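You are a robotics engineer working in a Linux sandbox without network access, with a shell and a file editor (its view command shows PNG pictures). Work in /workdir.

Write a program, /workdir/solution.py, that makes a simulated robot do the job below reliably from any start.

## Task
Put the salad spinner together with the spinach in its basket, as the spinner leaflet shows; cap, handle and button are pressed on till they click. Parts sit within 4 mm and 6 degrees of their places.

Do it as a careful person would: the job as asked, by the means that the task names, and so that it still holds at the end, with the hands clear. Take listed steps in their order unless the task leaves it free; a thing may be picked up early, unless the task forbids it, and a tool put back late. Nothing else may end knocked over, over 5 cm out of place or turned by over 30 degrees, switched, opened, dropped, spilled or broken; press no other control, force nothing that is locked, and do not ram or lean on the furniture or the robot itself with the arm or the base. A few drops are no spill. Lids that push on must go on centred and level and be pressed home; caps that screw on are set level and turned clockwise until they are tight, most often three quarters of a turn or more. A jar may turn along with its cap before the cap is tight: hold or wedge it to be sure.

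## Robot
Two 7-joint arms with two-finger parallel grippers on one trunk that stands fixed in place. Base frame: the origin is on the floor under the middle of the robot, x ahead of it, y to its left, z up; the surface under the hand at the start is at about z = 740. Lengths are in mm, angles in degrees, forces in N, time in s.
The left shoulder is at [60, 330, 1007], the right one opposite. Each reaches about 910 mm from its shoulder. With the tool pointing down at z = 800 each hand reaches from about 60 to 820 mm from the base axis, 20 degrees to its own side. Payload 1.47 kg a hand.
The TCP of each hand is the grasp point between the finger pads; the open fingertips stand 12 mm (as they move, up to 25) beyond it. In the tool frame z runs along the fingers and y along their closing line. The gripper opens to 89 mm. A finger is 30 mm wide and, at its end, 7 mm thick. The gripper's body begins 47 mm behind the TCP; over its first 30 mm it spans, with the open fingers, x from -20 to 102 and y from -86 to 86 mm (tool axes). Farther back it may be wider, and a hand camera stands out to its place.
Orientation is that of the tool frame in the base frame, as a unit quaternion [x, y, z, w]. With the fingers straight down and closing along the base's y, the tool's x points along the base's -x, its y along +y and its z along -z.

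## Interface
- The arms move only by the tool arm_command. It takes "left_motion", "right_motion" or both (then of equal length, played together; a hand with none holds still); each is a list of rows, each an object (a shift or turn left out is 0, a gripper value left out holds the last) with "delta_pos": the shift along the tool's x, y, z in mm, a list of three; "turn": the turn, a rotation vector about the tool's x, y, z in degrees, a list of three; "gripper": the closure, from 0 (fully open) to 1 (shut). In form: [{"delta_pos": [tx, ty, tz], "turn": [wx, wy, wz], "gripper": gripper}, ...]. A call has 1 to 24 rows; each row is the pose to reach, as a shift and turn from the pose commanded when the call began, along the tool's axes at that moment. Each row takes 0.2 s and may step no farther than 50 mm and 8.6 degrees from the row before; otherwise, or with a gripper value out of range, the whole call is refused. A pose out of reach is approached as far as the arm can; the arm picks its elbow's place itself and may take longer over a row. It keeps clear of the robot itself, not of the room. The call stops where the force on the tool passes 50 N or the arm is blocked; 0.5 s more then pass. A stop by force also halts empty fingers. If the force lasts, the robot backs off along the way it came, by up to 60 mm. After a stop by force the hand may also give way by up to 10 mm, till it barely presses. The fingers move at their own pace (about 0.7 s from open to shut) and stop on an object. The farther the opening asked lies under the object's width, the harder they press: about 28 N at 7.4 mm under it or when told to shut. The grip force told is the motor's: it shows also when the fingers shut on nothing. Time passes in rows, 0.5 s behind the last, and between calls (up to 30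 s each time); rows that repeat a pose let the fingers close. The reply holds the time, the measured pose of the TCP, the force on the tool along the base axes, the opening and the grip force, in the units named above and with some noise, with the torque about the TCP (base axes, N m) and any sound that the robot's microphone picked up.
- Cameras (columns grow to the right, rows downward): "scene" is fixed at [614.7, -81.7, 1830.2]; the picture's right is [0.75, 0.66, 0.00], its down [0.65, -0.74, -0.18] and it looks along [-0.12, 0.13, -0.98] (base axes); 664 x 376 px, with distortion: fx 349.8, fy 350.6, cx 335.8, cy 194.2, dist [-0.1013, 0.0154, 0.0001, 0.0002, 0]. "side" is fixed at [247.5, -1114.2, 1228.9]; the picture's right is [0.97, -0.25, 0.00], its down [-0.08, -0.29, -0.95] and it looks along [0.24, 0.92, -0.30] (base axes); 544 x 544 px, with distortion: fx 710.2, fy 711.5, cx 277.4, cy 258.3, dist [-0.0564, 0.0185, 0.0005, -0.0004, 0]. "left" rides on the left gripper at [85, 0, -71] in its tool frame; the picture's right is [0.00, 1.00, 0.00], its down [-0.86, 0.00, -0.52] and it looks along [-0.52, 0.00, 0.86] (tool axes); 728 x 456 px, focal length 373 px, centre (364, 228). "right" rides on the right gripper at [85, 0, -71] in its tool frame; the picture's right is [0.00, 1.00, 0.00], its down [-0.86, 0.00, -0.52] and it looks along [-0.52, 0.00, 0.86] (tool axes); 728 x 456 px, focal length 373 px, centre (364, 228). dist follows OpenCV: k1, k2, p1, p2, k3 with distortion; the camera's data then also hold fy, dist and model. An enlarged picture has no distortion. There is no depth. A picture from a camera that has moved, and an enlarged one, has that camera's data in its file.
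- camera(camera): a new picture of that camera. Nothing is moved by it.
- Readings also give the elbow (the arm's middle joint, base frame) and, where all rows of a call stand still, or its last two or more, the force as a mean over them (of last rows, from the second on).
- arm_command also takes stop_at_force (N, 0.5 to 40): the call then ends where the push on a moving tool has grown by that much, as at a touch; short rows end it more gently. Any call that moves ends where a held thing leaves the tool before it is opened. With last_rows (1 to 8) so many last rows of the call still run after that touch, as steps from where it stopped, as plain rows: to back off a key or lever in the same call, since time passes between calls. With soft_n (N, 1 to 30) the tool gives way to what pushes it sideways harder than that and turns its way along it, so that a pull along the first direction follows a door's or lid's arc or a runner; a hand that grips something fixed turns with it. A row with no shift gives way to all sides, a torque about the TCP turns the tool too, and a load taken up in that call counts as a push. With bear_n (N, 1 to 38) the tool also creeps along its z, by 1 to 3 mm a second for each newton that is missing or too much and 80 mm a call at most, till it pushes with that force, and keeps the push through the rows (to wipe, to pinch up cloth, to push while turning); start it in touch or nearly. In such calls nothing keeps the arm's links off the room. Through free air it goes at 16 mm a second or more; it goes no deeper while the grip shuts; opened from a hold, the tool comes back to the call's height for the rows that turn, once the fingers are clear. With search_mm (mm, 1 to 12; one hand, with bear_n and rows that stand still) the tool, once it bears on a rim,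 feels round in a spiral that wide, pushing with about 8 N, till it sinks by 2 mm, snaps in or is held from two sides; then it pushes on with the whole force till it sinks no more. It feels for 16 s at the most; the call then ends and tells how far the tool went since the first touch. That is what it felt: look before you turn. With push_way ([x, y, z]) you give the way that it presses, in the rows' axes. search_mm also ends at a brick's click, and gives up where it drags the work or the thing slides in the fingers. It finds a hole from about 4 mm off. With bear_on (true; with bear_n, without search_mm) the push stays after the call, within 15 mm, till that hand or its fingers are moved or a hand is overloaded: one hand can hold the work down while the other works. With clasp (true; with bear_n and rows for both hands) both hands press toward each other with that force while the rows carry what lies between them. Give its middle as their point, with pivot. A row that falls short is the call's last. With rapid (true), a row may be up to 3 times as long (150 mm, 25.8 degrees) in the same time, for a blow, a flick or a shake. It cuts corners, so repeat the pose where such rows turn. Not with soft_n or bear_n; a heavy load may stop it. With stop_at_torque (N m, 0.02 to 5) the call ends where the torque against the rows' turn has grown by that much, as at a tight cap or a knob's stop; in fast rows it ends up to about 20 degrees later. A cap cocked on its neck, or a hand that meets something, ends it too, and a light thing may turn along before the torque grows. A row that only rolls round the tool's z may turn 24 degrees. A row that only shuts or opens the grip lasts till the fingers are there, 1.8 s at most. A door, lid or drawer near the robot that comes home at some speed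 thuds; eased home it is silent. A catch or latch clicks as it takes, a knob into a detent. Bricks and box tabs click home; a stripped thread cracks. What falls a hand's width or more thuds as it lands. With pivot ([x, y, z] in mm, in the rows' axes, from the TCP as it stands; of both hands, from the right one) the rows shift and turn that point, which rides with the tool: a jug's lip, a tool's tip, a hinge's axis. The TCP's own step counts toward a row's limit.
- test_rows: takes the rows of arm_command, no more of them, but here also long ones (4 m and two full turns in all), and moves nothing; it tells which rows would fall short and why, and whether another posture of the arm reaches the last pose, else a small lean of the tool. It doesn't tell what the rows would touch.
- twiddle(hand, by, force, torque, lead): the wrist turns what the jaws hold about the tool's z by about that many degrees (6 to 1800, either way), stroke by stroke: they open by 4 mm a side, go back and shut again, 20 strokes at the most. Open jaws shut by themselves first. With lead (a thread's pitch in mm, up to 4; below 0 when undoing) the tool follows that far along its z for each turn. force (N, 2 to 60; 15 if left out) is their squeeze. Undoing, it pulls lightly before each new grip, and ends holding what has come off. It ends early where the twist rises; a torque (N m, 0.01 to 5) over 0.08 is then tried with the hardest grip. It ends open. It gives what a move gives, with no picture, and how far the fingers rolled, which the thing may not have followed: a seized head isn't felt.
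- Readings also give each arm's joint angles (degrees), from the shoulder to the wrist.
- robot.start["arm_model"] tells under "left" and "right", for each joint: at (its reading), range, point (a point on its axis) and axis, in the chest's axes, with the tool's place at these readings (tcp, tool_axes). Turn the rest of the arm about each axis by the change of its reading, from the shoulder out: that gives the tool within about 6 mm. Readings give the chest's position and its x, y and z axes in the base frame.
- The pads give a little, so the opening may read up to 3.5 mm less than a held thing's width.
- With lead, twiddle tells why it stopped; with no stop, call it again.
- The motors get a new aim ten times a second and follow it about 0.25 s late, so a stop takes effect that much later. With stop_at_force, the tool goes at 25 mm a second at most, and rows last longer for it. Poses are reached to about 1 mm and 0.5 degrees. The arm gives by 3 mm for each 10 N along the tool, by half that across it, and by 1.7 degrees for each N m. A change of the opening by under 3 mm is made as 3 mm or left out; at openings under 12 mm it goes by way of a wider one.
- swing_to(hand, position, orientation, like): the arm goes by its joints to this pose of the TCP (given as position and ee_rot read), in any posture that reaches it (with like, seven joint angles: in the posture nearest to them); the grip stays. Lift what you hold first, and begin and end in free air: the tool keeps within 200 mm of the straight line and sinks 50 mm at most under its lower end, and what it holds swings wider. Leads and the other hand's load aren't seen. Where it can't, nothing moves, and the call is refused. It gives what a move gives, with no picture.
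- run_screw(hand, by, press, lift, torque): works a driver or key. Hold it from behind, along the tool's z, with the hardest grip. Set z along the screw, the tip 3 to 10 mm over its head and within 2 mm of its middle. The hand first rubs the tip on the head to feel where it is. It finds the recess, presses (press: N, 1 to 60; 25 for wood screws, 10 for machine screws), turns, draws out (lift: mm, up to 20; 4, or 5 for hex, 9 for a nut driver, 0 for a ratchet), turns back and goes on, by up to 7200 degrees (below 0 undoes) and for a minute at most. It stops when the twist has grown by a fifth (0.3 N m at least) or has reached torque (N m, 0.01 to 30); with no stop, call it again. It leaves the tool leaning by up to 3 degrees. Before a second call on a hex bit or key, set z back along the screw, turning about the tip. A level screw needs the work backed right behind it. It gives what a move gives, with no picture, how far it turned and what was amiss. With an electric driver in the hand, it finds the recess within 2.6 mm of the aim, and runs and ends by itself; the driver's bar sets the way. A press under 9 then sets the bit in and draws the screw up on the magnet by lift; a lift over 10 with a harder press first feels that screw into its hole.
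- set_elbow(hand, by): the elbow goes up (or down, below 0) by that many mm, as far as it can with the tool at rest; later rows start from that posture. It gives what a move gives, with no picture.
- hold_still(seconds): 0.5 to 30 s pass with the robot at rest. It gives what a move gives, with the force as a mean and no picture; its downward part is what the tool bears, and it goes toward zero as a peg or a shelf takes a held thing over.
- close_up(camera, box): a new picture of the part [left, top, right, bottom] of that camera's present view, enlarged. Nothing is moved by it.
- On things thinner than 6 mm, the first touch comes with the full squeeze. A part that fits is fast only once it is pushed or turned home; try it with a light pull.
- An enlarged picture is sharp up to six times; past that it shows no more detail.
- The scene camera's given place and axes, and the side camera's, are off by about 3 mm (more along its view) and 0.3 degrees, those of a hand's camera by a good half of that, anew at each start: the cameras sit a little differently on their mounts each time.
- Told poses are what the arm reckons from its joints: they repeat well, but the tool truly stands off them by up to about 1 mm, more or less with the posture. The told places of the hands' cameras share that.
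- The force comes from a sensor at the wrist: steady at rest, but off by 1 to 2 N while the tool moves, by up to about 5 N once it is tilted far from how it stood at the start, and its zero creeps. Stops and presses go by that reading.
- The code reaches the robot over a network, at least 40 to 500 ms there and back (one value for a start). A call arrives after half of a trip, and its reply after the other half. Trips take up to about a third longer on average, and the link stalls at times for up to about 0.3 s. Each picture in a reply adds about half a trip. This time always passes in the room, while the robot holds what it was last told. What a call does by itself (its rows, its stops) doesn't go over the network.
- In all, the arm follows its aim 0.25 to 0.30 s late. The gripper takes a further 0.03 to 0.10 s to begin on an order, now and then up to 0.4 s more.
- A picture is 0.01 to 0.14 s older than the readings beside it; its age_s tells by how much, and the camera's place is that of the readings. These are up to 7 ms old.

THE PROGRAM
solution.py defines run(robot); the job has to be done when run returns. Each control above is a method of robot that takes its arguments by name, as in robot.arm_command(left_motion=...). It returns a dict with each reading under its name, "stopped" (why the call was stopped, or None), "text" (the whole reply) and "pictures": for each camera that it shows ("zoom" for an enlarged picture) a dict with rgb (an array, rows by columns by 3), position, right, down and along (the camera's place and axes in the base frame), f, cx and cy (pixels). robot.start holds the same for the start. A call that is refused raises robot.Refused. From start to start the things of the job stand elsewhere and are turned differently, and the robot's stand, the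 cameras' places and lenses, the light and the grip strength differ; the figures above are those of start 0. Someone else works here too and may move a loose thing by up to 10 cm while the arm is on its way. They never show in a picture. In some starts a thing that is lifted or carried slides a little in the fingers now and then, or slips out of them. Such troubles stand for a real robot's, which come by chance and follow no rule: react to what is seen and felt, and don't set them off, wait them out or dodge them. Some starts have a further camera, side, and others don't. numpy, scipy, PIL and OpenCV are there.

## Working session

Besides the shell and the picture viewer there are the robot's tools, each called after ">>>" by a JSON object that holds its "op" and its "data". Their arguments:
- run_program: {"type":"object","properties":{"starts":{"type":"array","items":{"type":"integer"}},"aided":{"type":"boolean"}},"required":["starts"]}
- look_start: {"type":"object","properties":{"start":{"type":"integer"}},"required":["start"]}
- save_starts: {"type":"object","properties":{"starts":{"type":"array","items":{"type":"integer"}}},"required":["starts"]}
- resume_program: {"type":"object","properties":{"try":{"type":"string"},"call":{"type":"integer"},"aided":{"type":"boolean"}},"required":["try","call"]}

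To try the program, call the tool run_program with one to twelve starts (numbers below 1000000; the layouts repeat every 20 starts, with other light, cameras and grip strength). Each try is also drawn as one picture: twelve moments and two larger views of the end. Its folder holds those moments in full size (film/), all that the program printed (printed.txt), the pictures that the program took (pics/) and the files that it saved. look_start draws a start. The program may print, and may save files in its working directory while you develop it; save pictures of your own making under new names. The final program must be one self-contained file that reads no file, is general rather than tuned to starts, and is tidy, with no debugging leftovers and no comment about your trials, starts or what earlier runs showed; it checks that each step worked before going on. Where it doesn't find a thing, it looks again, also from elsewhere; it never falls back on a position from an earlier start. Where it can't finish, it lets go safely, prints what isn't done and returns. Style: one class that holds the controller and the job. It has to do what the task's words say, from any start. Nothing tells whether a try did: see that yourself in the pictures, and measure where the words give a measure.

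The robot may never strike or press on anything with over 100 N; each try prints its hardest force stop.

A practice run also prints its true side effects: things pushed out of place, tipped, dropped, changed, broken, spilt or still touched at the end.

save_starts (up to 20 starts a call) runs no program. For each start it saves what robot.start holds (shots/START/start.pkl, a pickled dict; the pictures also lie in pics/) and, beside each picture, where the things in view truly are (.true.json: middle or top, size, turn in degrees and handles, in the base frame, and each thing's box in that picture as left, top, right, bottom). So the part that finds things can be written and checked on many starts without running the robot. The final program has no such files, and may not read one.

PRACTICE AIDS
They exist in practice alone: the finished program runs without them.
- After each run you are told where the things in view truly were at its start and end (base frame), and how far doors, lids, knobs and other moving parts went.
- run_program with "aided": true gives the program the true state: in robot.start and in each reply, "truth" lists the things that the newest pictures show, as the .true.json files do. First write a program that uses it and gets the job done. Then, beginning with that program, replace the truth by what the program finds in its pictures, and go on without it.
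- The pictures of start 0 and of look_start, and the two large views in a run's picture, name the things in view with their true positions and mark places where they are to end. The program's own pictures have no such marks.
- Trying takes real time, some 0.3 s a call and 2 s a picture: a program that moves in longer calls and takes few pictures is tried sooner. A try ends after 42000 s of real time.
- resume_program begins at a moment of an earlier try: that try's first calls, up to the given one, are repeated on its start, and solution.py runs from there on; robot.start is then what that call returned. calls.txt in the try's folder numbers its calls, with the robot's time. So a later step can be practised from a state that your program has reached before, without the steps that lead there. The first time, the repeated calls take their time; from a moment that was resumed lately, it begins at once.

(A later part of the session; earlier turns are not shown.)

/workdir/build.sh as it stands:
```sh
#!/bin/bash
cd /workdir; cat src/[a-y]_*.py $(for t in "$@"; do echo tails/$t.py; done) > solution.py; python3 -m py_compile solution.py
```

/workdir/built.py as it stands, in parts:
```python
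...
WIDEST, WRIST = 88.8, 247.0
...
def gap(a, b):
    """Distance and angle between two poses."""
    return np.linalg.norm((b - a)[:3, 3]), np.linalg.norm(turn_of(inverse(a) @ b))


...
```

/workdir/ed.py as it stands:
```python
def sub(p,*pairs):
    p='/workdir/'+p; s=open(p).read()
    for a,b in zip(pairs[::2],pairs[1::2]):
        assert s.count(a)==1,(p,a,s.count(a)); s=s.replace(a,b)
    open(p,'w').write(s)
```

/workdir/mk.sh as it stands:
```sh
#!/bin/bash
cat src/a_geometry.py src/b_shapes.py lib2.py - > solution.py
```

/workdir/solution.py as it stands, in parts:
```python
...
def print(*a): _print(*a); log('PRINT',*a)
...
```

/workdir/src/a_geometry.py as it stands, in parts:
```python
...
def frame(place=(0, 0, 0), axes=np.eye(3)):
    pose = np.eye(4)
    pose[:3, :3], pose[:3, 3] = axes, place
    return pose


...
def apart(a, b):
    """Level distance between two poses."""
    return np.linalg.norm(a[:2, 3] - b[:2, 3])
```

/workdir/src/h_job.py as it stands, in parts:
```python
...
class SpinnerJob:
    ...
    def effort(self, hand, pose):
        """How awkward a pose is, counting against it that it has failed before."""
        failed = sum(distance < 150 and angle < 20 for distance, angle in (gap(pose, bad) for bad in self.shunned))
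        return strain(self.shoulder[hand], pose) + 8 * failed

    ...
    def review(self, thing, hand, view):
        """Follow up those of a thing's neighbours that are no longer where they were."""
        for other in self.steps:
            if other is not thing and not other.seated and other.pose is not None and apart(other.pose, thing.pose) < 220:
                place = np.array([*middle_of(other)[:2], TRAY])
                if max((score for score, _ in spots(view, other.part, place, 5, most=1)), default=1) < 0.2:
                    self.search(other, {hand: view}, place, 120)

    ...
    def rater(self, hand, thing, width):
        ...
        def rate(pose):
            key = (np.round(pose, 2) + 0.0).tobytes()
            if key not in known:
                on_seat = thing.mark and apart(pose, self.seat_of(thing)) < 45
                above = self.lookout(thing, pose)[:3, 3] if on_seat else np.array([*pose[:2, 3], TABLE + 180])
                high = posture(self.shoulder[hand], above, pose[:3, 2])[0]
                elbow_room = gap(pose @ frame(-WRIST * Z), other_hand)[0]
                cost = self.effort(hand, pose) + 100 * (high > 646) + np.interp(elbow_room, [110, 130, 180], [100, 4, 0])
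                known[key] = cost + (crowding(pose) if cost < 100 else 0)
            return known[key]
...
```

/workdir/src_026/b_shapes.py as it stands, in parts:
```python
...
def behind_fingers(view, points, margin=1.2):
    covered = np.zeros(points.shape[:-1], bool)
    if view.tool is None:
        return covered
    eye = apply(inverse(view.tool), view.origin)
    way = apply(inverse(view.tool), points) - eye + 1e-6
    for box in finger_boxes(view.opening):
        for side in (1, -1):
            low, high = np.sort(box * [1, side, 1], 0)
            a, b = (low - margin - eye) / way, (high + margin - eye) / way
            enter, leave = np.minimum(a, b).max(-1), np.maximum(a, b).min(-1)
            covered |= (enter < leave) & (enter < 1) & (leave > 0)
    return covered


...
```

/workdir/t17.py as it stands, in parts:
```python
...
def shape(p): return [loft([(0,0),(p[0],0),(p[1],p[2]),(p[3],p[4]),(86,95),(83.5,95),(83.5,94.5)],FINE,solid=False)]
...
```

```bash
cd /workdir && cat src/e_search.py src/f_arm.py src/g_plan.py
```

```text
def tint(view, colour):
    """How much of a colour each pixel has; a part of that colour stands out by about 1."""
    if colour not in view.cache:
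        r, g, b = cv2.split(cv2.GaussianBlur(view.rgb, (0, 0), 0.8))
        green = np.clip((g - np.maximum(0.9 * r, b)) / (g + 15) / 0.25, 0, 1)
        view.cache[colour] = np.float32({
            'green': lambda: green * np.clip((g - 30) / 50, 0, 1),
            'leaf': lambda: green * np.clip((190 - g) / 70, 0, 1),
            'red': lambda: np.clip(((r - np.maximum(g, b)) / (r + 15) - 0.3) / 0.2, 0, 1),
            'orange': lambda: np.clip((np.minimum(r - g, 0.8 * (g - b) * r / (g + 15)) / (r + 15) - 0.1) / 0.2, 0, 1.5),
            'black': lambda: 2 * np.log(270 / (np.maximum(np.maximum(r, g), b) + 15)) * (1 - green),
            'white': lambda: np.minimum(np.minimum(r, g), b) / 25,
        }[colour]())
    return view.cache[colour]


def stand_out(view, part, feet, axes=np.eye(3)):
    """How well the part's outline, with its foot at each of these places, parts its colour from the rest."""
    ways = ring(20)
    sight = (feet - view.origin) @ axes + part.hull[-1, 1] * Z
    slant = sight[:, :2] @ ways.T / -sight[:, 2:]
    radius, height = np.moveaxis(part.hull[(part.hull[:, 0] + slant[..., None] * part.hull[:, 1]).argmax(2)], 2, 0)
    margin = 2.0 + 0.04 * part.hull[:, 0].max()
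    levels, seen = [], True
    for offset in (-margin, margin):
        points = feet[:, None] + np.dstack([(radius + offset)[..., None] * ways, height]) @ axes.T
        pixels = project(view, points)
        levels.append(sample(tint(view, part.colour), pixels))
        seen = seen & (sample(clear_of_fingers(view), pixels) > 0.5) & in_picture(view, pixels)
    return (np.clip(levels[0] - levels[1], -1, 1) * seen).sum(1) / np.maximum(seen.sum(1), 15)


def clear_of_fingers(view):
    if 'clear' not in view.cache:
        mask = np.ones(view.rgb.shape[:2], np.float32)
        for low, high in finger_boxes(view.opening):
            corners = np.stack(np.meshgrid(*zip(low - 1.5, high + 1.5)), -1).reshape(-1, 3)
            for side in (1, -1):
                pixels = project(view, apply(view.tool, corners * [1, side, 1]))
                cv2.fillConvexPoly(mask, cv2.convexHull(pixels.astype(np.int32)), 0)
        view.cache['clear'] = mask
    return view.cache['clear']


def spots(view, part, centre, reach, most=4):
    """The likeliest places of a part within reach of a centre, as (score, place), best first."""
    step = 1.5 + part.hull[:, 0].max() / 30
    feet = lattice(centre, reach, step)
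    pixels = project(view, feet + part.hull[-1, 1] * Z)
    feet = feet[in_picture(view, pixels)]
    found = []
    scores = stand_out(view, part, feet) if len(feet) else []
    while len(found) < most and len(feet):
        near = lattice(feet[scores.argmax()], step, step / 4)
        fine = stand_out(view, part, near)
        weight = np.exp((fine - fine.max()) / 0.02)
        found.append((fine.max(), weight @ near / weight.sum()))
        others = np.linalg.norm(feet - found[-1][1], axis=1) > 1.5 * part.hull[:, 0].max()
        feet, scores = feet[others], scores[others]
    return sorted(found, key=lambda spot: -spot[0])


def spinach_bearings(view, basket):
    """Where spinach hides the rings and spokes of the basket's floor, as bearings from its hub."""
    patch, angles = lattice(np.zeros(3), 14, 0.6), np.arange(0, 360, 5)
    offsets = np.array([36 * heading(angle) + patch[np.linalg.norm(patch, axis=1) < 14] for angle in angles])
    points, outward, image = basket[:3, 3] + 3 * Z + offsets, unit(offsets), smooth(view, 1.0)[..., 2]
    a, b = (sample(image, project(view, points + 0.4 * way)) - sample(image, project(view, points - 0.4 * way))
            for way in (outward, np.cross(Z, outward)))
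    order = (np.hypot(a, b) * np.cos(4 * np.arctan2(a, b))).sum(1) / (np.hypot(a, b).sum(1) + 1e-6)
    order = ndimage.gaussian_filter1d(order, 3.5, mode='wrap')
    return angles[(order < 0.19) & (order == ndimage.minimum_filter1d(order, 15, mode='wrap'))].tolist()


def lattice(centre, reach, step, axes=np.eye(3)[:2]):
    line = np.arange(-round(reach / step), round(reach / step) + 1) * step
    return centre + np.stack(np.meshgrid(*[line] * len(axes)), -1).reshape(-1, len(axes)) @ axes


def colour_balance(view):
    """Gains that make the palest things in a view, short of glare, neutral."""
    pixels = view.rgb[(view.rgb.max(2) < 250) & (clear_of_fingers(view) > 0)]
    paleness = pixels.min(1)
    pale = np.median(pixels[paleness >= np.percentile(paleness, 88)], 0)
    return np.clip(pale.mean() / pale, 0.75, 1.3)


FINGER_EDGES = np.array([[[11, 0, -1.55], [-10, 0, -1.55]], [[-14.4, 0, -7], [-14.4, 0, -30]],
                         [[15.2, 6.2, -1.8], [15.2, 3.6, -1.8]], [[15.2, 7.4, -16], [15.2, 7.4, -4]]])


def camera_mount(view):
    """Where a camera truly sits on its hand, from where it sees the outlines of the dark fingers."""
    ends = FINGER_EDGES + [0, view.opening / 2, fingertip(view.opening)]
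    ends = apply(view.tool, np.vstack([ends, ends[:, ::-1] * [1, -1, 1]]))
    points = np.linspace(ends[:, 0], ends[:, 1], 16, axis=1).reshape(-1, 3)
    normals = edge_normals(view, points, np.repeat(unit(ends[:, 1] - ends[:, 0]), 16, 0))
    shift = np.zeros(3)
    for spacing in (0.7, 0.2, 0.05):
        light = cv2.GaussianBlur(view.rgb.mean(2), (0, 0), 0.8 + spacing)
        shifts = lattice(shift, 7 * spacing, spacing, view.axes * [[1], [1], [2.3]])
        pixels = project(view, points - shifts[:, None])
        contrast = sample(light, pixels + normals) - sample(light, pixels - normals)
        shift = shifts[np.sqrt(np.maximum(contrast, 0)).mean(1).argmax()]
    return LENS @ frame(view.axes @ shift)


def best_shift(view, shape, poses, shifts, others=(), blur=0.6):
    """Of some poses, each under some shifts, the one that best agrees with the view."""
    scores = np.array([agreement(view, shape, pose, others, shifts, blur) for pose in poses])
    pose, shift = np.unravel_index(scores.argmax(), scores.shape)
    return shifted(poses[pose], shifts[shift])


def spun(pose, angles):
    return [pose @ upright(np.zeros(3), angle) for angle in angles]


def measure(view, part, guesses, shifts, spread, others=(), axes=np.eye(3), turn_known=True):
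    """A part's pose and its edge score. The search starts from each guess under each shift."""
    if not turn_known and part.pitch:
        guesses = [pose for guess in guesses for pose in spun(guess, np.arange(0, part.pitch, part.pitch / 6))]
    shape = part.shape if turn_known else part.body
    pose = best_shift(view, shape, guesses, shifts, others)
    if part.key and not turn_known:
        pose = fit(view, shape, pose, spread, others, axes)
        turns = spun(pose, np.arange(0, part.period, part.pitch or 3))
        pose = best_shift(view, part.key, turns, np.zeros((1, 3)), [*others, (part.body, pose)], blur=0.4)
    pose = fit(view, part.shape, pose, spread, others, axes)
    return pose, agreement(view, part.shape, pose, others)[0]


def right_way_up(view, cap):
    """The cap's pose, turned end for end if the end that a view shows says so: the open one has a dark middle."""
    flipped = cap @ frame(PARTS['cap'].height * Z, turn(180 * X))
    facing = unit(view.origin - cap[:3, 3]) @ cap[:3, 2]
    open_end, shut_end = (flipped, cap) if facing > 0 else (cap, flipped)
    circles = np.multiply.outer([2.4, 6.5], [heading(angle) for angle in range(0, 360, 15)])
    middle, rim = np.median(sample(view.rgb, project(view, apply(open_end, circles))).mean(2), 1) + 3
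    return cap if abs(facing) < 0.35 else open_end if middle < 0.6 * rim else shut_end


def coloured(view, part, pose):
    """Whether a view has a part's colour where that part is thought to be."""
    return np.percentile(sample(tint(view, part.colour), project(view, apply(pose, part.cloud))), 80) > 0.3


# ------------------------------------------------------------ arms and hands

SIDE = {'left': 1, 'right': -1}
OTHER = {'left': 'right', 'right': 'left'}
WIDEST, WRIST = 88.8, 247.0
PLAIN_POSTURE = [20, -25, 0, 130, 0, 70, 0]
OUT_OF_REACH = 'out of reach'


def pointing(yaw, pitch=0.0):
    """Tool axes: fingers down and camera opposite the yaw, then pitched towards the camera's side."""
    return turn(yaw * Z) @ np.diag([-1.0, 1.0, -1.0]) @ turn(pitch * Y)


def looking(target, distance, yaw, slant):
    """The tool pose whose camera has the target in its middle, slanted so far from the vertical."""
    axes = pointing(yaw, LENS_SLANT - slant)
    return frame(target - axes @ apply(LENS, distance * Z), axes)


def hand_boxes(opening):
    """The half of a hand on the tool's +y side as boxes (low corner, high corner)."""
    knuckle = 53 + 0.42 * opening
    return np.vstack([finger_boxes(opening), [
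        [[-14, 0, -43], [14, knuckle - 11, -34]], [[-14, 0, -75], [14, knuckle, -43]],
        [[-23, 0, -150], [23, 53, -46]], [[-45, 0, -290], [45, 45, -130]],
        [[72, 0, -104], [112, 24, -63]], [[0, 0, -150], [80, 12, -90]], [[-56, 0, -122], [0, 24, -80]]]])


def hand_points(opening):
    """Points all over a hand's surface, in the tool frame."""
    points = []
    for low, high in hand_boxes(opening):
        counts = np.ceil((high - low) / (3 if high[2] > -20 else 7)).astype(int)
        index = np.indices(counts + 1).reshape(3, -1).T
        points.append((low + index / counts * (high - low))[((index == 0) | (index == counts)).any(1)])
    return np.vstack([half * [1, side, 1] for half in points for side in (1, -1)])


def posture(shoulder, place, along):
    """With the TCP at a place and the fingers along a direction: how far the arm is stretched, where the
    tool's x points when the last joint is in the middle of its range, and how far the wrist is bent."""
    line = place - WRIST * along - shoulder
    across = line - (line @ along) * along
    line = line - 76 * unit(across)
    stretch = np.linalg.norm(line)
    bend = np.degrees(np.arccos(np.clip((stretch ** 2 + 351 ** 2 - 298 ** 2) / (702 * stretch), -1, 1))) + 13
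    forearm = turn(bend * unit(np.cross(Z, line))) @ unit(line)
    return stretch, unit(forearm - (forearm @ along) * along), np.degrees(np.arccos(forearm @ along))


def wrist_roll(shoulder, pose):
    middle = posture(shoulder, pose[:3, 3], pose[:3, 2])[1]
    return np.degrees(np.arctan2(-middle @ pose[:3, 1], middle @ pose[:3, 0]))


def rolled(shoulder, place, along, roll):
    middle = posture(shoulder, place, along)[1]
    return frame(place, np.stack([middle, np.cross(along, middle), along], 1) @ turn(roll * Z))


def strain(shoulder, pose):
    """How awkward a pose is for an arm: 0 if it is easy, 100 or more if it is not to be had."""
    stretch, _, bend = posture(shoulder, pose[:3, 3], pose[:3, 2])
    return (np.interp(stretch, [150, 190, 590, 634, 640], [100, 0, 0, 5, 100])
            + np.interp(abs(wrist_roll(shoulder, pose)), [135, 162, 170], [0, 3, 100])
            + np.interp(bend, [6, 12, 22], [100, 10, 0]))


def gap(a, b):
    """Distance and angle between two poses."""
    return np.linalg.norm((b - a)[:3, 3]), np.linalg.norm(turn_of(inverse(a) @ b))


def between(a, b, share):
    return frame(a[:3, 3] + share * (b - a)[:3, 3], a[:3, :3] @ turn(share * turn_of(inverse(a) @ b)))


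def ramped(poses, slope=2.0):
    """A level path, raised so that it never sinks and climbs no steeper than a slope."""
    places = np.array([pose[:3, 3] for pose in poses])
    distances = np.linalg.norm(places[:, None, :2] - places[:, :2], axis=2)
    heights = np.maximum.accumulate((places[:, 2] - slope * distances).max(1))
    return [shifted(pose, (height - pose[2, 3]) * Z) for pose, height in zip(poses, heights)]


def in_steps(poses, shift, angle=7.5):
    """The path through some poses, cut into equal steps no longer than shift and angle."""
    length = np.cumsum([0] + [1e-6 + max(np.divide(gap(a, b), (shift, angle))) for a, b in zip(poses, poses[1:])])
    count = int(np.ceil(length[-1]))
    marks = np.interp(np.arange(1, count + 1) / count * length[-1], length, np.arange(len(poses)) * (1 - 1e-9))
    return [between(poses[int(m)], poses[int(m) + 1], m % 1) for m in marks]


# ------------------------------------------------------------------ the plan

TABLE, TRAY, RIM, LID_YAW = 740.0, 744.0, 752.0, -90.0
PITCHES = (0, 12, -12, 24, -24)


def step(name, base, seat, width, low, middle, at=0.0, every=15, pitches=PITCHES, sag=0, mark=None, click=False):
    """A part and its seat in the frame of the part that carries it; mark is what shows that seat.

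    The fingers take it where it is so wide, so far out along its x, between the heights low and middle
    and above; they may come at a yaw of every so many degrees and at the given pitches. sag is the
    cost of closing them along its y, about which its weight may turn it."""
    return Record(name=name, part=PARTS[name], base=base, seat=np.array(seat, float), width=width, low=low,
                  middle=middle, at=at, every=every, pitches=pitches, sag=sag, mark=mark, click=click,
                  pose=None, home=None, by_rim=False, taken=False, seated=False, clicked=False)


def leaflet_steps():
    shaft = part('white', [], PARTS['disc'].key, pitch=90, period=90)
    teeth = part('white', [], PARTS['wheel'].body, pitch=12, period=12)
    crank = part('white', [], PARTS['wheel'].shape)
    socket, axle = (part('green', [], [piece]) for piece in PARTS['lid'].key)
    return [
        step('basket', 'bowl', (0, 0, 8), 21, 3.8, 10, pitches=[0]),
        *(step('spinach', 'basket', (31.5, 0, 8), 40, 7.5, 20, pitches=(*PITCHES, 34, -34)) for _ in range(3)),
        step('disc', 'basket', (0, 0, 66), 8, 25, 32, every=90),
        step('lid', 'disc', (0, 0, 15), 29, 11.5, 19, at=SOCKET, sag=50),
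        step('gear', 'disc', (0, 0, 25), 24, 1.5, 9, mark=shaft),
        step('wheel', 'lid', (AXLE, 0, 10), 7, 14, 20, at=CRANK, mark=axle),
        step('cap', 'wheel', (0, 0, 15), 19, 1.5, 9, mark=teeth, click=True),
        step('handle', 'wheel', (CRANK, 0, 14), 23, 17.5, 27.5, mark=crank, click=True),
        step('button', 'lid', (SOCKET, 0, 12), 26, 16.5, 24, mark=socket, click=True)]


def grips(thing):
    """The ways to hold a part, as (pitch, tool pose in the part's frame). No pad reaches below thing.low."""
    room = thing.middle - thing.low
    tipped = round(lean(thing.pose)) * (lean(thing.pose) > 30)
    for pitch in sorted({side * tipped + pitch for pitch in thing.pitches for side in (1, 0, -1)}):
        c, s, _ = np.abs(heading(pitch))
        deep = min(room / (c + s), 7.5 if c > s else thing.width / 2 - 2.5)
        aside = np.sign(pitch) * np.clip(15.5 - (room - deep * c) / (s + 1e-9), 0, 13)
        for yaw in range(0, 360, thing.every):
            axes = pointing(yaw + 90, pitch)
            yield pitch, frame([thing.at, 0, thing.middle] + axes @ [aside, 0, deep - fingertip(thing.width)], axes)


def way_out(thing, tool):
    """The shift, for each mm of height, that takes the open fingers off a part without brushing it."""
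    way = thing.pose[:3, 2] if thing.part.radius > 35 else Z - tool[2, 1] * tool[:3, 1]
    return way / way[2]


def loose_grips(thing):
    """Ways to hold a small part however it lies, by its sides, its ends or askew, as (cost, width, tool pose)."""
    axis, height = thing.pose[:3, 2], thing.part.height
    girth, waist = (59, 6.5) if thing.name == 'wheel' else (thing.width, thing.middle)
    for yaw in bearing(axis) + np.arange(0, 360, 15):
        endwise = abs(pointing(yaw)[:, 1] @ axis)
        askew, middle = 0.15 < endwise < 0.96, waist if endwise < 0.3 else height / 2
        width = np.hypot(height, girth) if askew else height if endwise > 0.5 else girth
        for pitch, (aside, deep) in product(range(-36, 49, 12), [(0, 5), *product((11, -11), (5, 2))]):
            axes = pointing(yaw, pitch)
            place = apply(thing.pose, middle * Z) + axes @ [aside, 0, deep - fingertip(width)]
            yield 30 * askew + abs(aside) / 11 + 5 * (5 - deep), width, frame(place, axes)


def letting_go(part, tilt):
    """The cost of letting a small part go at a tilt: it then stands, lies, stands on its head, or may do either."""
    steady = 66 if part.radius > 15 else 26
    return np.interp(tilt, [0, steady, steady + 1, 74, 75, 115, 116, 170, 180], [0, 8, 99, 99, 25, 30, 99, 99, 50])


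def resting(part, place, axes):
    """The pose of a part that is turned in some way and rests with its middle over a place."""
    depth = -((part.cloud - part.height / 2 * Z) @ axes[2]).min()
    return frame(place + depth * Z - axes @ (part.height / 2 * Z), axes)


def tumbled(part, place):
    """The poses in which a part may rest at a place: those tipped over, and those upside down."""
    def height(tilt):
        return apply(resting(part, place, turn(tilt * Y)), part.height / 2 * Z)[2]

    if part.radius < 15:
        groups = [15, 30, min(range(72, 92, 2), key=height)], [180]
    else:
        groups = [8, 16, 24, 32, 40], [min(range(180, 220), key=height)]
    return [[resting(part, place, turn(yaw * Z) @ turn(tilt * Y))
             for tilt in tilts for yaw in range(0, 360, 10 if 20 < tilt < 180 else 30)] for tilts in groups]


def pose_near(view, part, place, others, may_lie):
    """The pose and edge score of a part that rests near a place, upright or else in any way."""
    pose, score = measure(view, part, [upright(place)], lattice(np.zeros(3), 4, 1),
                          [2, 2, 1, 0.3, 0.3, 5 * bool(part.period)], others, turn_known=False)
    for guesses in tumbled(part, place) if may_lie or score < 0.52 else ():
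        other, rival = measure(view, part, guesses, lattice(np.zeros(3), 7, 1), [2, 2, 2, 3, 3, 8], others,
                               turn_known=False)
        if rival - 0.07 > score:
            pose, score = other, rival - 0.07
    return pose, score


def pose_among(view, part, guesses, others):
    """The best pose and edge score that can be had from some rough guesses."""
    poses = [fit(view, part.body, guess, [8, 8, 12, 8, 8, 0], others, reach=7) for guess in guesses]
    return max((measure(view, part, [pose], np.zeros((1, 3)), [3, 3, 5, 4, 4, 5 * bool(part.period)], others,
                        turn_known=False) for pose in poses), key=lambda found: found[1])


def level(pose, height, yaw, period):
    """A pose set upright at a height, with that of its like turns which is nearest to a yaw."""
    return upright([*pose[:2, 3], height], yaw + (wrap(bearing(pose[:3, 0]) - yaw, period) if period else 0))


def middle_of(thing):
    return apply(thing.pose, thing.part.height / 2 * Z)


CELL, AREA = 2.0, np.array([600, 900])


def cells(points):
    """Where points fall in a map of heights that covers the table."""
    return tuple(np.clip(np.round(points[..., :2] / CELL + [0, AREA[1] / 2]).astype(int), 0, AREA - 1).T)


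def widened(heights, margin):
    size = 2 * round(margin / CELL) + 1
    return cv2.dilate(heights, cv2.getStructuringElement(cv2.MORPH_ELLIPSE, (size, size)))


def perches(view, part, heights, centre):
    """The poses in which a large part, resting at any slant on a map of heights, stands out best in a view."""
    heights, found = widened(heights, 4), []
    coarse = part.cloud[np.unique(np.round(part.cloud / [10, 10, 200]), axis=0, return_index=True)[1]]
    for slant in [0 * X, *(tilt * heading(yaw) for tilt in range(12, 61, 12) for yaw in range(0, 360, 24))]:
        axes, feet = turn(slant), lattice(centre, 100 + part.radius, 6)
        points = coarse @ axes.T
        feet[:, 2] = (heights[cells(feet[:, None] + points)].T - points[:, 2]).max(1)
        scores = stand_out(view, part, feet, axes)
        found.append((scores.max(), frame(feet[scores.argmax()], axes)))
    return [pose for _, pose in sorted(found, key=lambda perch: -perch[0])[:5]]


def sunk(heights, points):
    """How deep the deepest of some points lies in a map of heights."""
    return (heights[cells(points)] - points[:, 2]).max()
```

```bash
cd /workdir && ./build.sh && awk 'length>120{print FILENAME": "FNR": "length}' src/*.py; python3 -m pyflakes solution.py 2>&1 | head; python3 - <<'E'
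import re,ast
s=open('solution.py').read(); t=ast.parse(s)
names=[n.name for n in ast.walk(t) if isinstance(n,ast.FunctionDef)]
for n in t.body:
    if isinstance(n,ast.Assign):
        names+= [x.id for tt in n.targets for x in ast.walk(tt) if isinstance(x,ast.Name)]
    if isinstance(n,(ast.Import,ast.ImportFrom)): names+=[a.asname or a.name for a in n.names]
print([n for n in names if len(re.findall(r'\b'+n+r'\b',s))<2])
E
grep -n "view.tool is None" src/*.py; head -3 solution.py
```

```text
src/h_job.py: 360: 122
src/h_job.py: 434: 121
python3.13: No module named pyflakes
['__init__']
src/b_shapes.py:85:    if view.tool is None:
import re
from functools import cache
from itertools import product
```

```bash
cd /workdir && python3 - <<'E'
from ed import sub
sub('src/b_shapes.py','''    covered = np.zeros(points.shape[:-1], bool)
    if view.tool is None:
        return covered
''','''    covered = np.zeros(points.shape[:-1], bool)
''')
sub('src/h_job.py','''            if other is not thing and not other.seated and other.pose is not None and apart(other.pose, thing.pose) < 220:
''','''            if other.pose is not None and not (other is thing or other.seated) and apart(other.pose, thing.pose) < 220:
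''','''                elbow_room = gap(pose @ frame(-WRIST * Z), other_hand)[0]
                cost = self.effort(hand, pose) + 100 * (high > 646) + np.interp(elbow_room, [110, 130, 180], [100, 4, 0])
''','''                room = gap(pose @ frame(-WRIST * Z), other_hand)[0]
                cost = self.effort(hand, pose) + 100 * (high > 646) + np.interp(room, [110, 130, 180], [100, 4, 0])
''')
sub('src/a_geometry.py','''import re
from functools''','''"""Puts a salad spinner together, with the spinach in its basket.

The parts are found, and measured, by fitting their shapes to the edges in the hand cameras' pictures. Each is
taken, measured again in the fingers, lowered onto its seat by feel and then looked at; cap, handle and button
are pressed till they click. Lengths are in mm, angles in degrees and forces in N; poses are 4 x 4 matrices."""
import re
from functools''')
E
awk 'length>120{print FILENAME": "FNR": "length}' src/*.py; ./build.sh log
```

```text
(no output)
```

>>> {"op": "run_program", "data": {"starts": [233,235,237,239,241,243], "aided": true}}

```text
start 233: the program ran to its end; ended at 706 s after 386 calls; force stops 0; side effects: none; picture: runs/039_start233/film.png
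truly, at the start (base frame, mm): spinner bowl middle [632.0, 31.0, 788.0], turned 168.0 degrees; spinner basket middle [648.0, 253.0, 780.0], turned -88.0 degrees; bunch of fresh spinach middle [695.0, 365.0, 764.0], turned 98.0 degrees; bunch of fresh spinach middle [618.0, 379.0, 764.0], turned -28.0 degrees; bunch of fresh spinach middle [488.0, 210.0, 764.0], turned 32.0 degrees; drive disc middle [511.0, 353.0, 765.0], turned -88.0 degrees; spinner lid middle [651.0, -198.0, 760.0], turned -90.0 degrees; small gear middle [703.0, -340.0, 752.0], turned -90.0 degrees; crank wheel middle [498.0, -160.0, 757.0], turned -50.0 degrees; axle cap middle [658.0, -319.0, 751.0], turned -128.0 degrees; crank handle middle [532.0, -249.0, 755.0], turned -161.0 degrees; brake button middle [591.0, -319.0, 759.0], turned 108.0 degrees; grey tray middle [598.0, -240.0, 745.0], turned -90.0 degrees; grey tray middle [580.0, 303.0, 745.0], turned -88.0 degrees
truly, at the end (base frame, mm): spinner bowl middle [632.0, 31.0, 788.0], turned 168.0 degrees; spinner basket middle [631.0, 31.0, 784.0], turned -89.0 degrees; bunch of fresh spinach middle [604.0, 48.0, 771.0], turned 69.0 degrees; bunch of fresh spinach middle [658.0, 50.0, 771.0], turned -51.0 degrees; bunch of fresh spinach middle [632.0, 1.0, 771.0], turned 15.0 degrees; drive disc middle [632.0, 32.0, 835.0], turned -89.0 degrees; spinner lid middle [631.0, 32.0, 846.0], turned -91.0 degrees; small gear middle [632.0, 32.0, 847.0], turned -90.0 degrees; crank wheel middle [630.0, -11.0, 853.0], turned -89.0 degrees; axle cap middle [630.0, -11.0, 861.0], turned -97.0 degrees; crank handle middle [630.0, -32.0, 871.0], turned -67.0 degrees; brake button middle [631.0, 82.0, 855.0], turned 108.0 degrees; grey tray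 middle [598.0, -240.0, 745.0], turned -90.0 degrees; grey tray middle [580.0, 303.0, 745.0], turned -88.0 degrees; spinner leaflet middle [886.0, -26.0, 873.0], turned -84.0 degrees
Trying again: the wheel has slipped out of the fingers.
The salad spinner is together.

start 235: the program ran to its end; ended at 717 s after 391 calls; force stops 0; side effects: none; picture: runs/039_start235/film.png
truly, at the start (base frame, mm): spinner bowl middle [458.0, 15.0, 788.0], turned -172.0 degrees; spinner basket middle [551.0, 225.0, 780.0], turned -91.0 degrees; bunch of fresh spinach middle [621.0, 360.0, 764.0], turned 58.0 degrees; bunch of fresh spinach middle [527.0, 353.0, 764.0], turned -31.0 degrees; bunch of fresh spinach middle [415.0, 216.0, 764.0], turned -164.0 degrees; drive disc middle [419.0, 331.0, 765.0], turned -91.0 degrees; spinner lid middle [551.0, -198.0, 760.0], turned -90.0 degrees; small gear middle [603.0, -340.0, 752.0], turned -90.0 degrees; crank wheel middle [398.0, -160.0, 757.0], turned -50.0 degrees; axle cap middle [412.0, -336.0, 751.0], turned 95.0 degrees; crank handle middle [367.0, -299.0, 755.0], turned -8.0 degrees; brake button middle [491.0, -354.0, 759.0], turned -48.0 degrees; grey tray middle [498.0, -240.0, 745.0], turned -90.0 degrees; grey tray middle [486.0, 278.0, 745.0], turned -91.0 degrees; spinner leaflet middle [794.0, -32.0, 873.0], turned -86.0 degrees
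truly, at the end (base frame, mm): spinner bowl middle [458.0, 15.0, 788.0], turned -172.0 degrees; spinner basket middle [458.0, 16.0, 784.0], turned -90.0 degrees; bunch of fresh spinach middle [487.0, 32.0, 771.0], turned 13.0 degrees; bunch of fresh spinach middle [458.0, -15.0, 771.0], turned -75.0 degrees; bunch of fresh spinach middle [429.0, 33.0, 771.0], turned -179.0 degrees; drive disc middle [458.0, 15.0, 835.0], turned -90.0 degrees; spinner lid middle [457.0, 14.0, 846.0], turned -91.0 degrees; small gear middle [458.0, 15.0, 847.0], turned -90.0 degrees; crank wheel middle [456.0, -29.0, 853.0], turned -91.0 degrees; axle cap middle [457.0, -29.0, 861.0], turned -176.0 degrees; crank handle middle [456.0, -50.0, 871.0], turned -71.0 degrees; brake button middle [458.0, 64.0, 855.0], turned -49.0 degrees; grey tray middle [486.0, 278.0, 745.0], turned -91.0 degrees; grey tray middle [499.0, -240.0, 745.0], turned -90.0 degrees; spinner leaflet middle [794.0, -32.0, 873.0], turned -86.0 degrees
The salad spinner is together.

start 237: the program ran to its end; ended at 586 s after 375 calls; force stops 0; side effects: none; picture: runs/039_start237/film.png
truly, at the start (base frame, mm): spinner bowl middle [429.0, 81.0, 788.0], turned -75.0 degrees; spinner basket middle [564.0, 298.0, 780.0], turned -90.0 degrees; bunch of fresh spinach middle [675.0, 489.0, 760.0], turned -160.0 degrees; bunch of fresh spinach middle [577.0, 474.0, 764.0], turned -142.0 degrees; bunch of fresh spinach middle [403.0, 260.0, 764.0], turned 30.0 degrees; drive disc middle [430.0, 402.0, 765.0], turned -90.0 degrees; spinner lid middle [535.0, -152.0, 760.0], turned -91.0 degrees; small gear middle [584.0, -295.0, 752.0], turned -91.0 degrees; crank wheel middle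 [383.0, -112.0, 757.0], turned -51.0 degrees; axle cap middle [529.0, -273.0, 751.0], turned -122.0 degrees; crank handle middle [345.0, -187.0, 755.0], turned 66.0 degrees; brake button middle [458.0, -273.0, 759.0], turned -116.0 degrees; grey tray middle [481.0, -193.0, 745.0], turned -91.0 degrees; grey tray middle [498.0, 350.0, 745.0], turned -90.0 degrees
truly, at the end (base frame, mm): spinner bowl middle [429.0, 80.0, 788.0], turned -75.0 degrees; spinner basket middle [430.0, 80.0, 784.0], turned -90.0 degrees; bunch of fresh spinach middle [401.0, 93.0, 771.0], turned 156.0 degrees; bunch of fresh spinach middle [432.0, 49.0, 771.0], turned 163.0 degrees; bunch of fresh spinach middle [454.0, 103.0, 771.0], turned 15.0 degrees; drive disc middle [430.0, 80.0, 835.0], turned -90.0 degrees; spinner lid middle [429.0, 79.0, 846.0], turned -93.0 degrees; small gear middle [430.0, 79.0, 847.0], turned 0.0 degrees; crank wheel middle [425.0, 37.0, 853.0], turned -93.0 degrees; axle cap middle [426.0, 37.0, 861.0], turned -80.0 degrees; crank handle middle [424.0, 16.0, 871.0], turned 123.0 degrees; brake button middle [431.0, 129.0, 855.0], turned -90.0 degrees; grey tray middle [481.0, -193.0, 745.0], turned -91.0 degrees; grey tray middle [498.0, 350.0, 745.0], turned -90.0 degrees
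The salad spinner is together.

start 239: the program ran to its end; ended at 771 s after 456 calls; force stops 0; side effects: none; picture: runs/039_start239/film.png
truly, at the start (base frame, mm): spinner bowl middle [427.0, 81.0, 788.0], turned -79.0 degrees; spinner basket middle [564.0, 298.0, 780.0], turned -90.0 degrees; bunch of fresh spinach middle [610.0, 417.0, 764.0], turned -105.0 degrees; bunch of fresh spinach middle [538.0, 425.0, 764.0], turned -30.0 degrees; bunch of fresh spinach middle [451.0, 253.0, 764.0], turned -104.0 degrees; drive disc middle [430.0, 402.0, 765.0], turned -90.0 degrees; spinner lid middle [551.0, -148.0, 760.0], turned -90.0 degrees; small gear middle [607.0, -277.0, 752.0], turned 7.0 degrees; crank wheel middle [403.0, -139.0, 757.0], turned 136.0 degrees; axle cap middle [477.0, -279.0, 751.0], turned -1.0 degrees; crank handle middle [365.0, -261.0, 755.0], turned -179.0 degrees; brake button middle [554.0, -280.0, 759.0], turned 18.0 degrees; grey tray middle [498.0, 350.0, 745.0], turned -90.0 degrees; grey tray middle [498.0, -190.0, 745.0], turned -90.0 degrees; spinner leaflet middle [809.0, 96.0, 873.0], turned -96.0 degrees
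truly, at the end (base frame, mm): spinner bowl middle [427.0, 81.0, 788.0], turned -79.0 degrees; spinner basket middle [427.0, 81.0, 784.0], turned -90.0 degrees; bunch of fresh spinach middle [399.0, 96.0, 771.0], turned -135.0 degrees; bunch of fresh spinach middle [454.0, 103.0, 771.0], turned -76.0 degrees; bunch of fresh spinach middle [427.0, 49.0, 771.0], turned -136.0 degrees; drive disc middle [427.0, 81.0, 835.0], turned -91.0 degrees; spinner lid middle [426.0, 80.0, 846.0], turned -95.0 degrees; small gear middle [427.0, 81.0, 847.0], turned -1.0 degrees; crank wheel middle [422.0, 38.0, 853.0], turned -95.0 degrees; axle cap middle [423.0, 38.0, 861.0], turned -124.0 degrees; crank handle middle [420.0, 17.0, 871.0], turned 88.0 degrees; brake button middle [430.0, 130.0, 855.0], turned 10.0 degrees; grey tray middle [498.0, 350.0, 745.0], turned -90.0 degrees; grey tray middle [498.0, -190.0, 745.0], turned -90.0 degrees
Trying again: the gear has slipped out of the fingers.
Trying again: the gear must first be set down in a better pose.
Trying again: the gear must first be set down in a better pose.
The salad spinner is together.

start 241: the program ran to its end; ended at 677 s after 397 calls; force stops 0; side effects: none; picture: runs/039_start241/film.png
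truly, at the start (base frame, mm): spinner bowl middle [579.0, 27.0, 788.0], turned -76.0 degrees; spinner basket middle [649.0, 251.0, 780.0], turned -89.0 degrees; bunch of fresh spinach middle [687.0, 399.0, 764.0], turned -89.0 degrees; bunch of fresh spinach middle [620.0, 378.0, 764.0], turned -29.0 degrees; bunch of fresh spinach middle [527.0, 207.0, 764.0], turned -111.0 degrees; drive disc middle [512.0, 352.0, 765.0], turned -89.0 degrees; spinner lid middle [651.0, -198.0, 760.0], turned -90.0 degrees; small gear middle [693.0, -368.0, 752.0], turned -113.0 degrees; crank wheel middle [498.0, -132.0, 757.0], turned -132.0 degrees; axle cap middle [523.0, -267.0, 751.0], turned 145.0 degrees; crank handle middle [463.0, -258.0, 755.0], turned -117.0 degrees; brake button middle [573.0, -340.0, 759.0], turned -94.0 degrees; grey tray middle [598.0, -240.0, 745.0], turned -90.0 degrees; grey tray middle [582.0, 302.0, 745.0], turned -89.0 degrees
truly, at the end (base frame, mm): spinner bowl middle [579.0, 27.0, 788.0], turned -76.0 degrees; spinner basket middle [580.0, 28.0, 784.0], turned -89.0 degrees; bunch of fresh spinach middle [551.0, 40.0, 771.0], turned -117.0 degrees; bunch of fresh spinach middle [606.0, 47.0, 771.0], turned -59.0 degrees; bunch of fresh spinach middle [578.0, -5.0, 771.0], turned -129.0 degrees; drive disc middle [579.0, 28.0, 835.0], turned -90.0 degrees; spinner lid middle [578.0, 27.0, 846.0], turned -94.0 degrees; small gear middle [579.0, 27.0, 847.0], turned -90.0 degrees; crank wheel middle [575.0, -16.0, 853.0], turned -93.0 degrees; axle cap middle [575.0, -15.0, 861.0], turned 141.0 degrees; crank handle middle [574.0, -36.0, 871.0], turned -72.0 degrees; brake button middle [581.0, 77.0, 855.0], turned -100.0 degrees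; grey tray middle [582.0, 302.0, 745.0], turned -89.0 degrees; grey tray middle [598.0, -240.0, 745.0], turned -90.0 degrees; spinner leaflet middle [902.0, -8.0, 873.0], turned -80.0 degrees
Trying again: the spinach is no longer where it was.
Trying again: the lid has slipped out of the fingers.
The salad spinner is together.

start 243: the program ran to its end; ended at 640 s after 368 calls; force stops 0; side effects: none; picture: runs/039_start243/film.png
truly, at the start (base frame, mm): spinner bowl middle [620.0, 25.0, 788.0], turned -95.0 degrees; spinner basket middle [651.0, 256.0, 780.0], turned -85.0 degrees; bunch of fresh spinach middle [681.0, 406.0, 764.0], turned -85.0 degrees; bunch of fresh spinach middle [615.0, 381.0, 764.0], turned -25.0 degrees; bunch of fresh spinach middle [528.0, 210.0, 764.0], turned 118.0 degrees; drive disc middle [509.0, 349.0, 765.0], turned -85.0 degrees; spinner lid middle [651.0, -198.0, 760.0], turned -90.0 degrees; small gear middle [587.0, -338.0, 752.0], turned -128.0 degrees; crank wheel middle [491.0, -133.0, 757.0], turned -120.0 degrees; axle cap middle [633.0, -340.0, 751.0], turned -90.0 degrees; crank handle middle [532.0, -249.0, 755.0], turned -153.0 degrees; brake button middle [681.0, -348.0, 759.0], turned 99.0 degrees; grey tray middle [598.0, -240.0, 745.0], turned -90.0 degrees
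truly, at the end (base frame, mm): spinner bowl middle [621.0, 25.0, 788.0], turned -95.0 degrees; spinner basket middle [621.0, 24.0, 784.0], turned -81.0 degrees; bunch of fresh spinach middle [595.0, 42.0, 771.0], turned -115.0 degrees; bunch of fresh spinach middle [648.0, 39.0, 771.0], turned -54.0 degrees; bunch of fresh spinach middle [621.0, -7.0, 771.0], turned 105.0 degrees; drive disc middle [622.0, 25.0, 835.0], turned -91.0 degrees; spinner lid middle [620.0, 25.0, 846.0], turned -91.0 degrees; small gear middle [621.0, 25.0, 847.0], turned -91.0 degrees; crank wheel middle [619.0, -18.0, 853.0], turned -91.0 degrees; axle cap middle [619.0, -18.0, 861.0], turned -33.0 degrees; crank handle middle [619.0, -38.0, 871.0], turned -51.0 degrees; brake button middle [621.0, 75.0, 855.0], turned 98.0 degrees; grey tray middle [598.0, -240.0, 745.0], turned -90.0 degrees; grey tray middle [581.0, 303.0, 745.0], turned -85.0 degrees; spinner leaflet middle [878.0, 135.0, 873.0], turned -86.0 degrees
The salad spinner is together.
```

View /workdir/runs/039_start239/film.png

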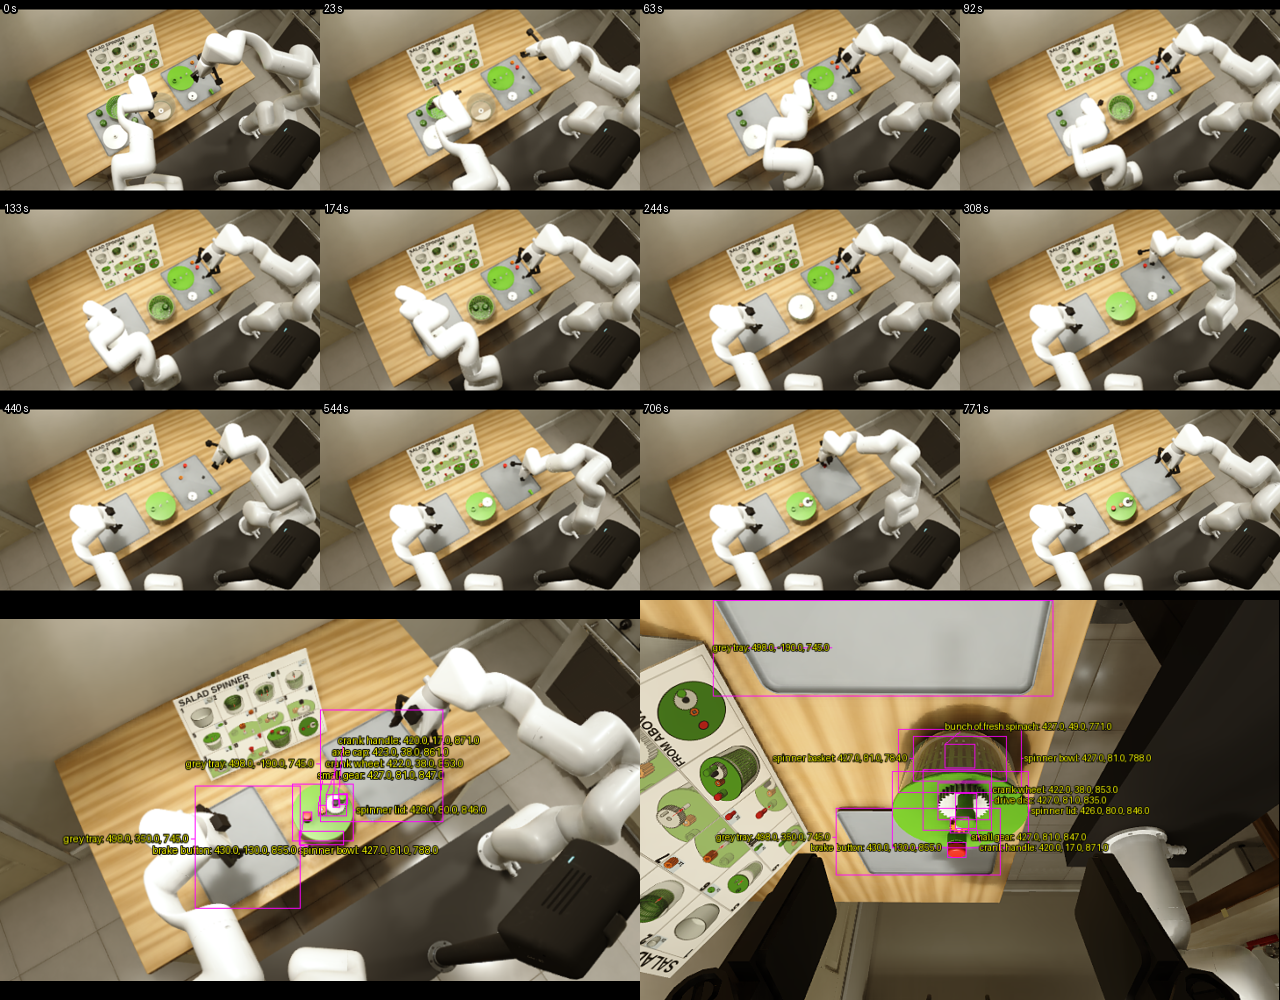

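```bash
cd /workdir; grep -h "^cpu" runs/039*/log.txt; grep -n -B3 -A3 "Trying again" runs/039_start239/log.txt | cut -c1-200 | head -60
```

```text
cpu 55.286752105999994 calls 386
cpu 63.225951792000004 calls 391
cpu 40.069219491000005 calls 375
cpu 81.781759898 calls 456
cpu 55.955862313000004 calls 397
cpu 51.123910511999995 calls 368
259-201 309s r fetch/take/rise 2 [ 605.5 -277.9  789.8] yaw -129 lean 0 F [ 0.3  0.4 -1.1] o 24.1 27.8 J 12 28 -7 110 5 42 -49 
260-202 310s r put/travel 2 [ 605.7 -277.8  814.5] yaw -129 lean 0 F [ 0.2  0.3 -0.8] o 24.1 28.1 J 12 26 -7 109 4 45 -48 
261-203 312s r put/travel 18 [479.3 -85.2 816.5] yaw -135 lean 0 F [ 0.4  0.2 -0.8] o 0.0 21.0 J 31 16 -1 124 0 40 -15 ['stopped in row 10 (right hand): the held thing left the tool; the commanded pos
262:PRINT Trying again: the gear has slipped out of the fingers.
263-204 314s r find/look_at/travel 5 [479.4 -85.5 904.3] yaw -135 lean 0 F [ 0.7  0.4 -0.9] o 0.0 20.8 J 31 7 0 120 0 53 -15 
264-205 316s r find/look_at/travel 6 [ 447.8 -102.8 1039.3] yaw -150 lean 31 F [-0.4  0.1 -1. ] o 0.0 20.7 J 29 -27 1 143 0 32 0 
265-206 317s r fetch/find/look_at/travel/set_fingers 1 [ 448.2 -103.  1039.4] yaw -150 lean 31 F [-0.4  0.5 -1.5] o 88.7 0.0 J 29 -27 1 143 0 32 0 
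--
307-223 358s r fetch/take/grasp/set_fingers 1 [538.9 -86.4 769.2] yaw 87 lean 3 F [ 0.6  0.1 -0.1] o 23.2 28.4 J 26 29 0 114 4 36 116 
308-224 359s r fetch/take/rise 1 [538.5 -86.5 777.1] yaw 87 lean 3 F [ 0.2  0.6 -1.2] o 23.2 28.0 J 26 28 0 114 4 37 116 
309-225 360s r fetch/take/rise 2 [538.5 -86.8 788.8] yaw 87 lean 3 F [ 0.1  0.2 -1. ] o 23.2 28.0 J 26 26 0 114 4 39 116 
310:PRINT Trying again: the gear must first be set down in a better pose.
311-226 361s r set_down/travel 1 [539.1 -87.  794.1] yaw 87 lean 3 F [ 0.  -0.1 -1.1] o 23.2 28.5 J 26 26 0 114 4 40 116 
312-227 366s r set_down/travel 24 [ 549.3 -158.   809.2] yaw -97 lean 63 F [-1.   0.7 -2.3] o 23.2 28.1 J -53 51 57 120 36 40 -112 
313-228 367s r set_down/travel 2 [ 550.9 -161.   809.9] yaw -90 lean 66 F [-1.4  0.8 -2.1] o 23.2 27.7 J -56 55 59 119 32 41 -125 
--
341-250 417s r fetch/take/grasp/set_fingers 1 [ 553.4 -170.3  771.8] yaw 90 lean 12 F [-0.1 -0.1 -0.7] o 23.5 27.5 J 15 25 0 120 22 34 87 
342-251 418s r fetch/take/rise 1 [ 553.1 -170.1  779.7] yaw 90 lean 12 F [-0.1  0.  -1.3] o 23.5 27.7 J 15 24 0 120 21 35 87 
343-252 419s r fetch/take/rise 2 [ 553.2 -170.4  791.6] yaw 90 lean 12 F [ 0.  -0.4 -1.3] o 23.5 28.0 J 16 23 -1 120 21 36 88 
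344:PRINT Trying again: the gear must first be set down in a better pose.
345-253 420s r set_down/travel 1 [ 553.1 -170.2  797.3] yaw 90 lean 12 F [ 0.   0.3 -1.3] o 23.5 28.0 J 16 22 -1 120 20 37 88 
346-254 425s r set_down/travel 24 [ 557.3 -162.2  811.7] yaw -82 lean 58 F [-0.8  0.8 -1.3] o 23.5 27.8 J -29 51 36 92 24 74 -93 
347-255 427s r set_down/travel 5 [ 556.8 -159.9  811.5] yaw -60 lean 66 F [-0.8  1.  -1.5] o 23.5 27.6 J -34 60 44 87 19 78 -126 
```

```bash
cd /workdir && ./build.sh && cp -r src src_039 && wc solution.py && md5sum solution.py && grep -n "truth\|open(\|pickle" solution.py
```

```text
 1514  9734 78601 solution.py
1907a6997aec6ea6129532dbf9418fe4  solution.py
```

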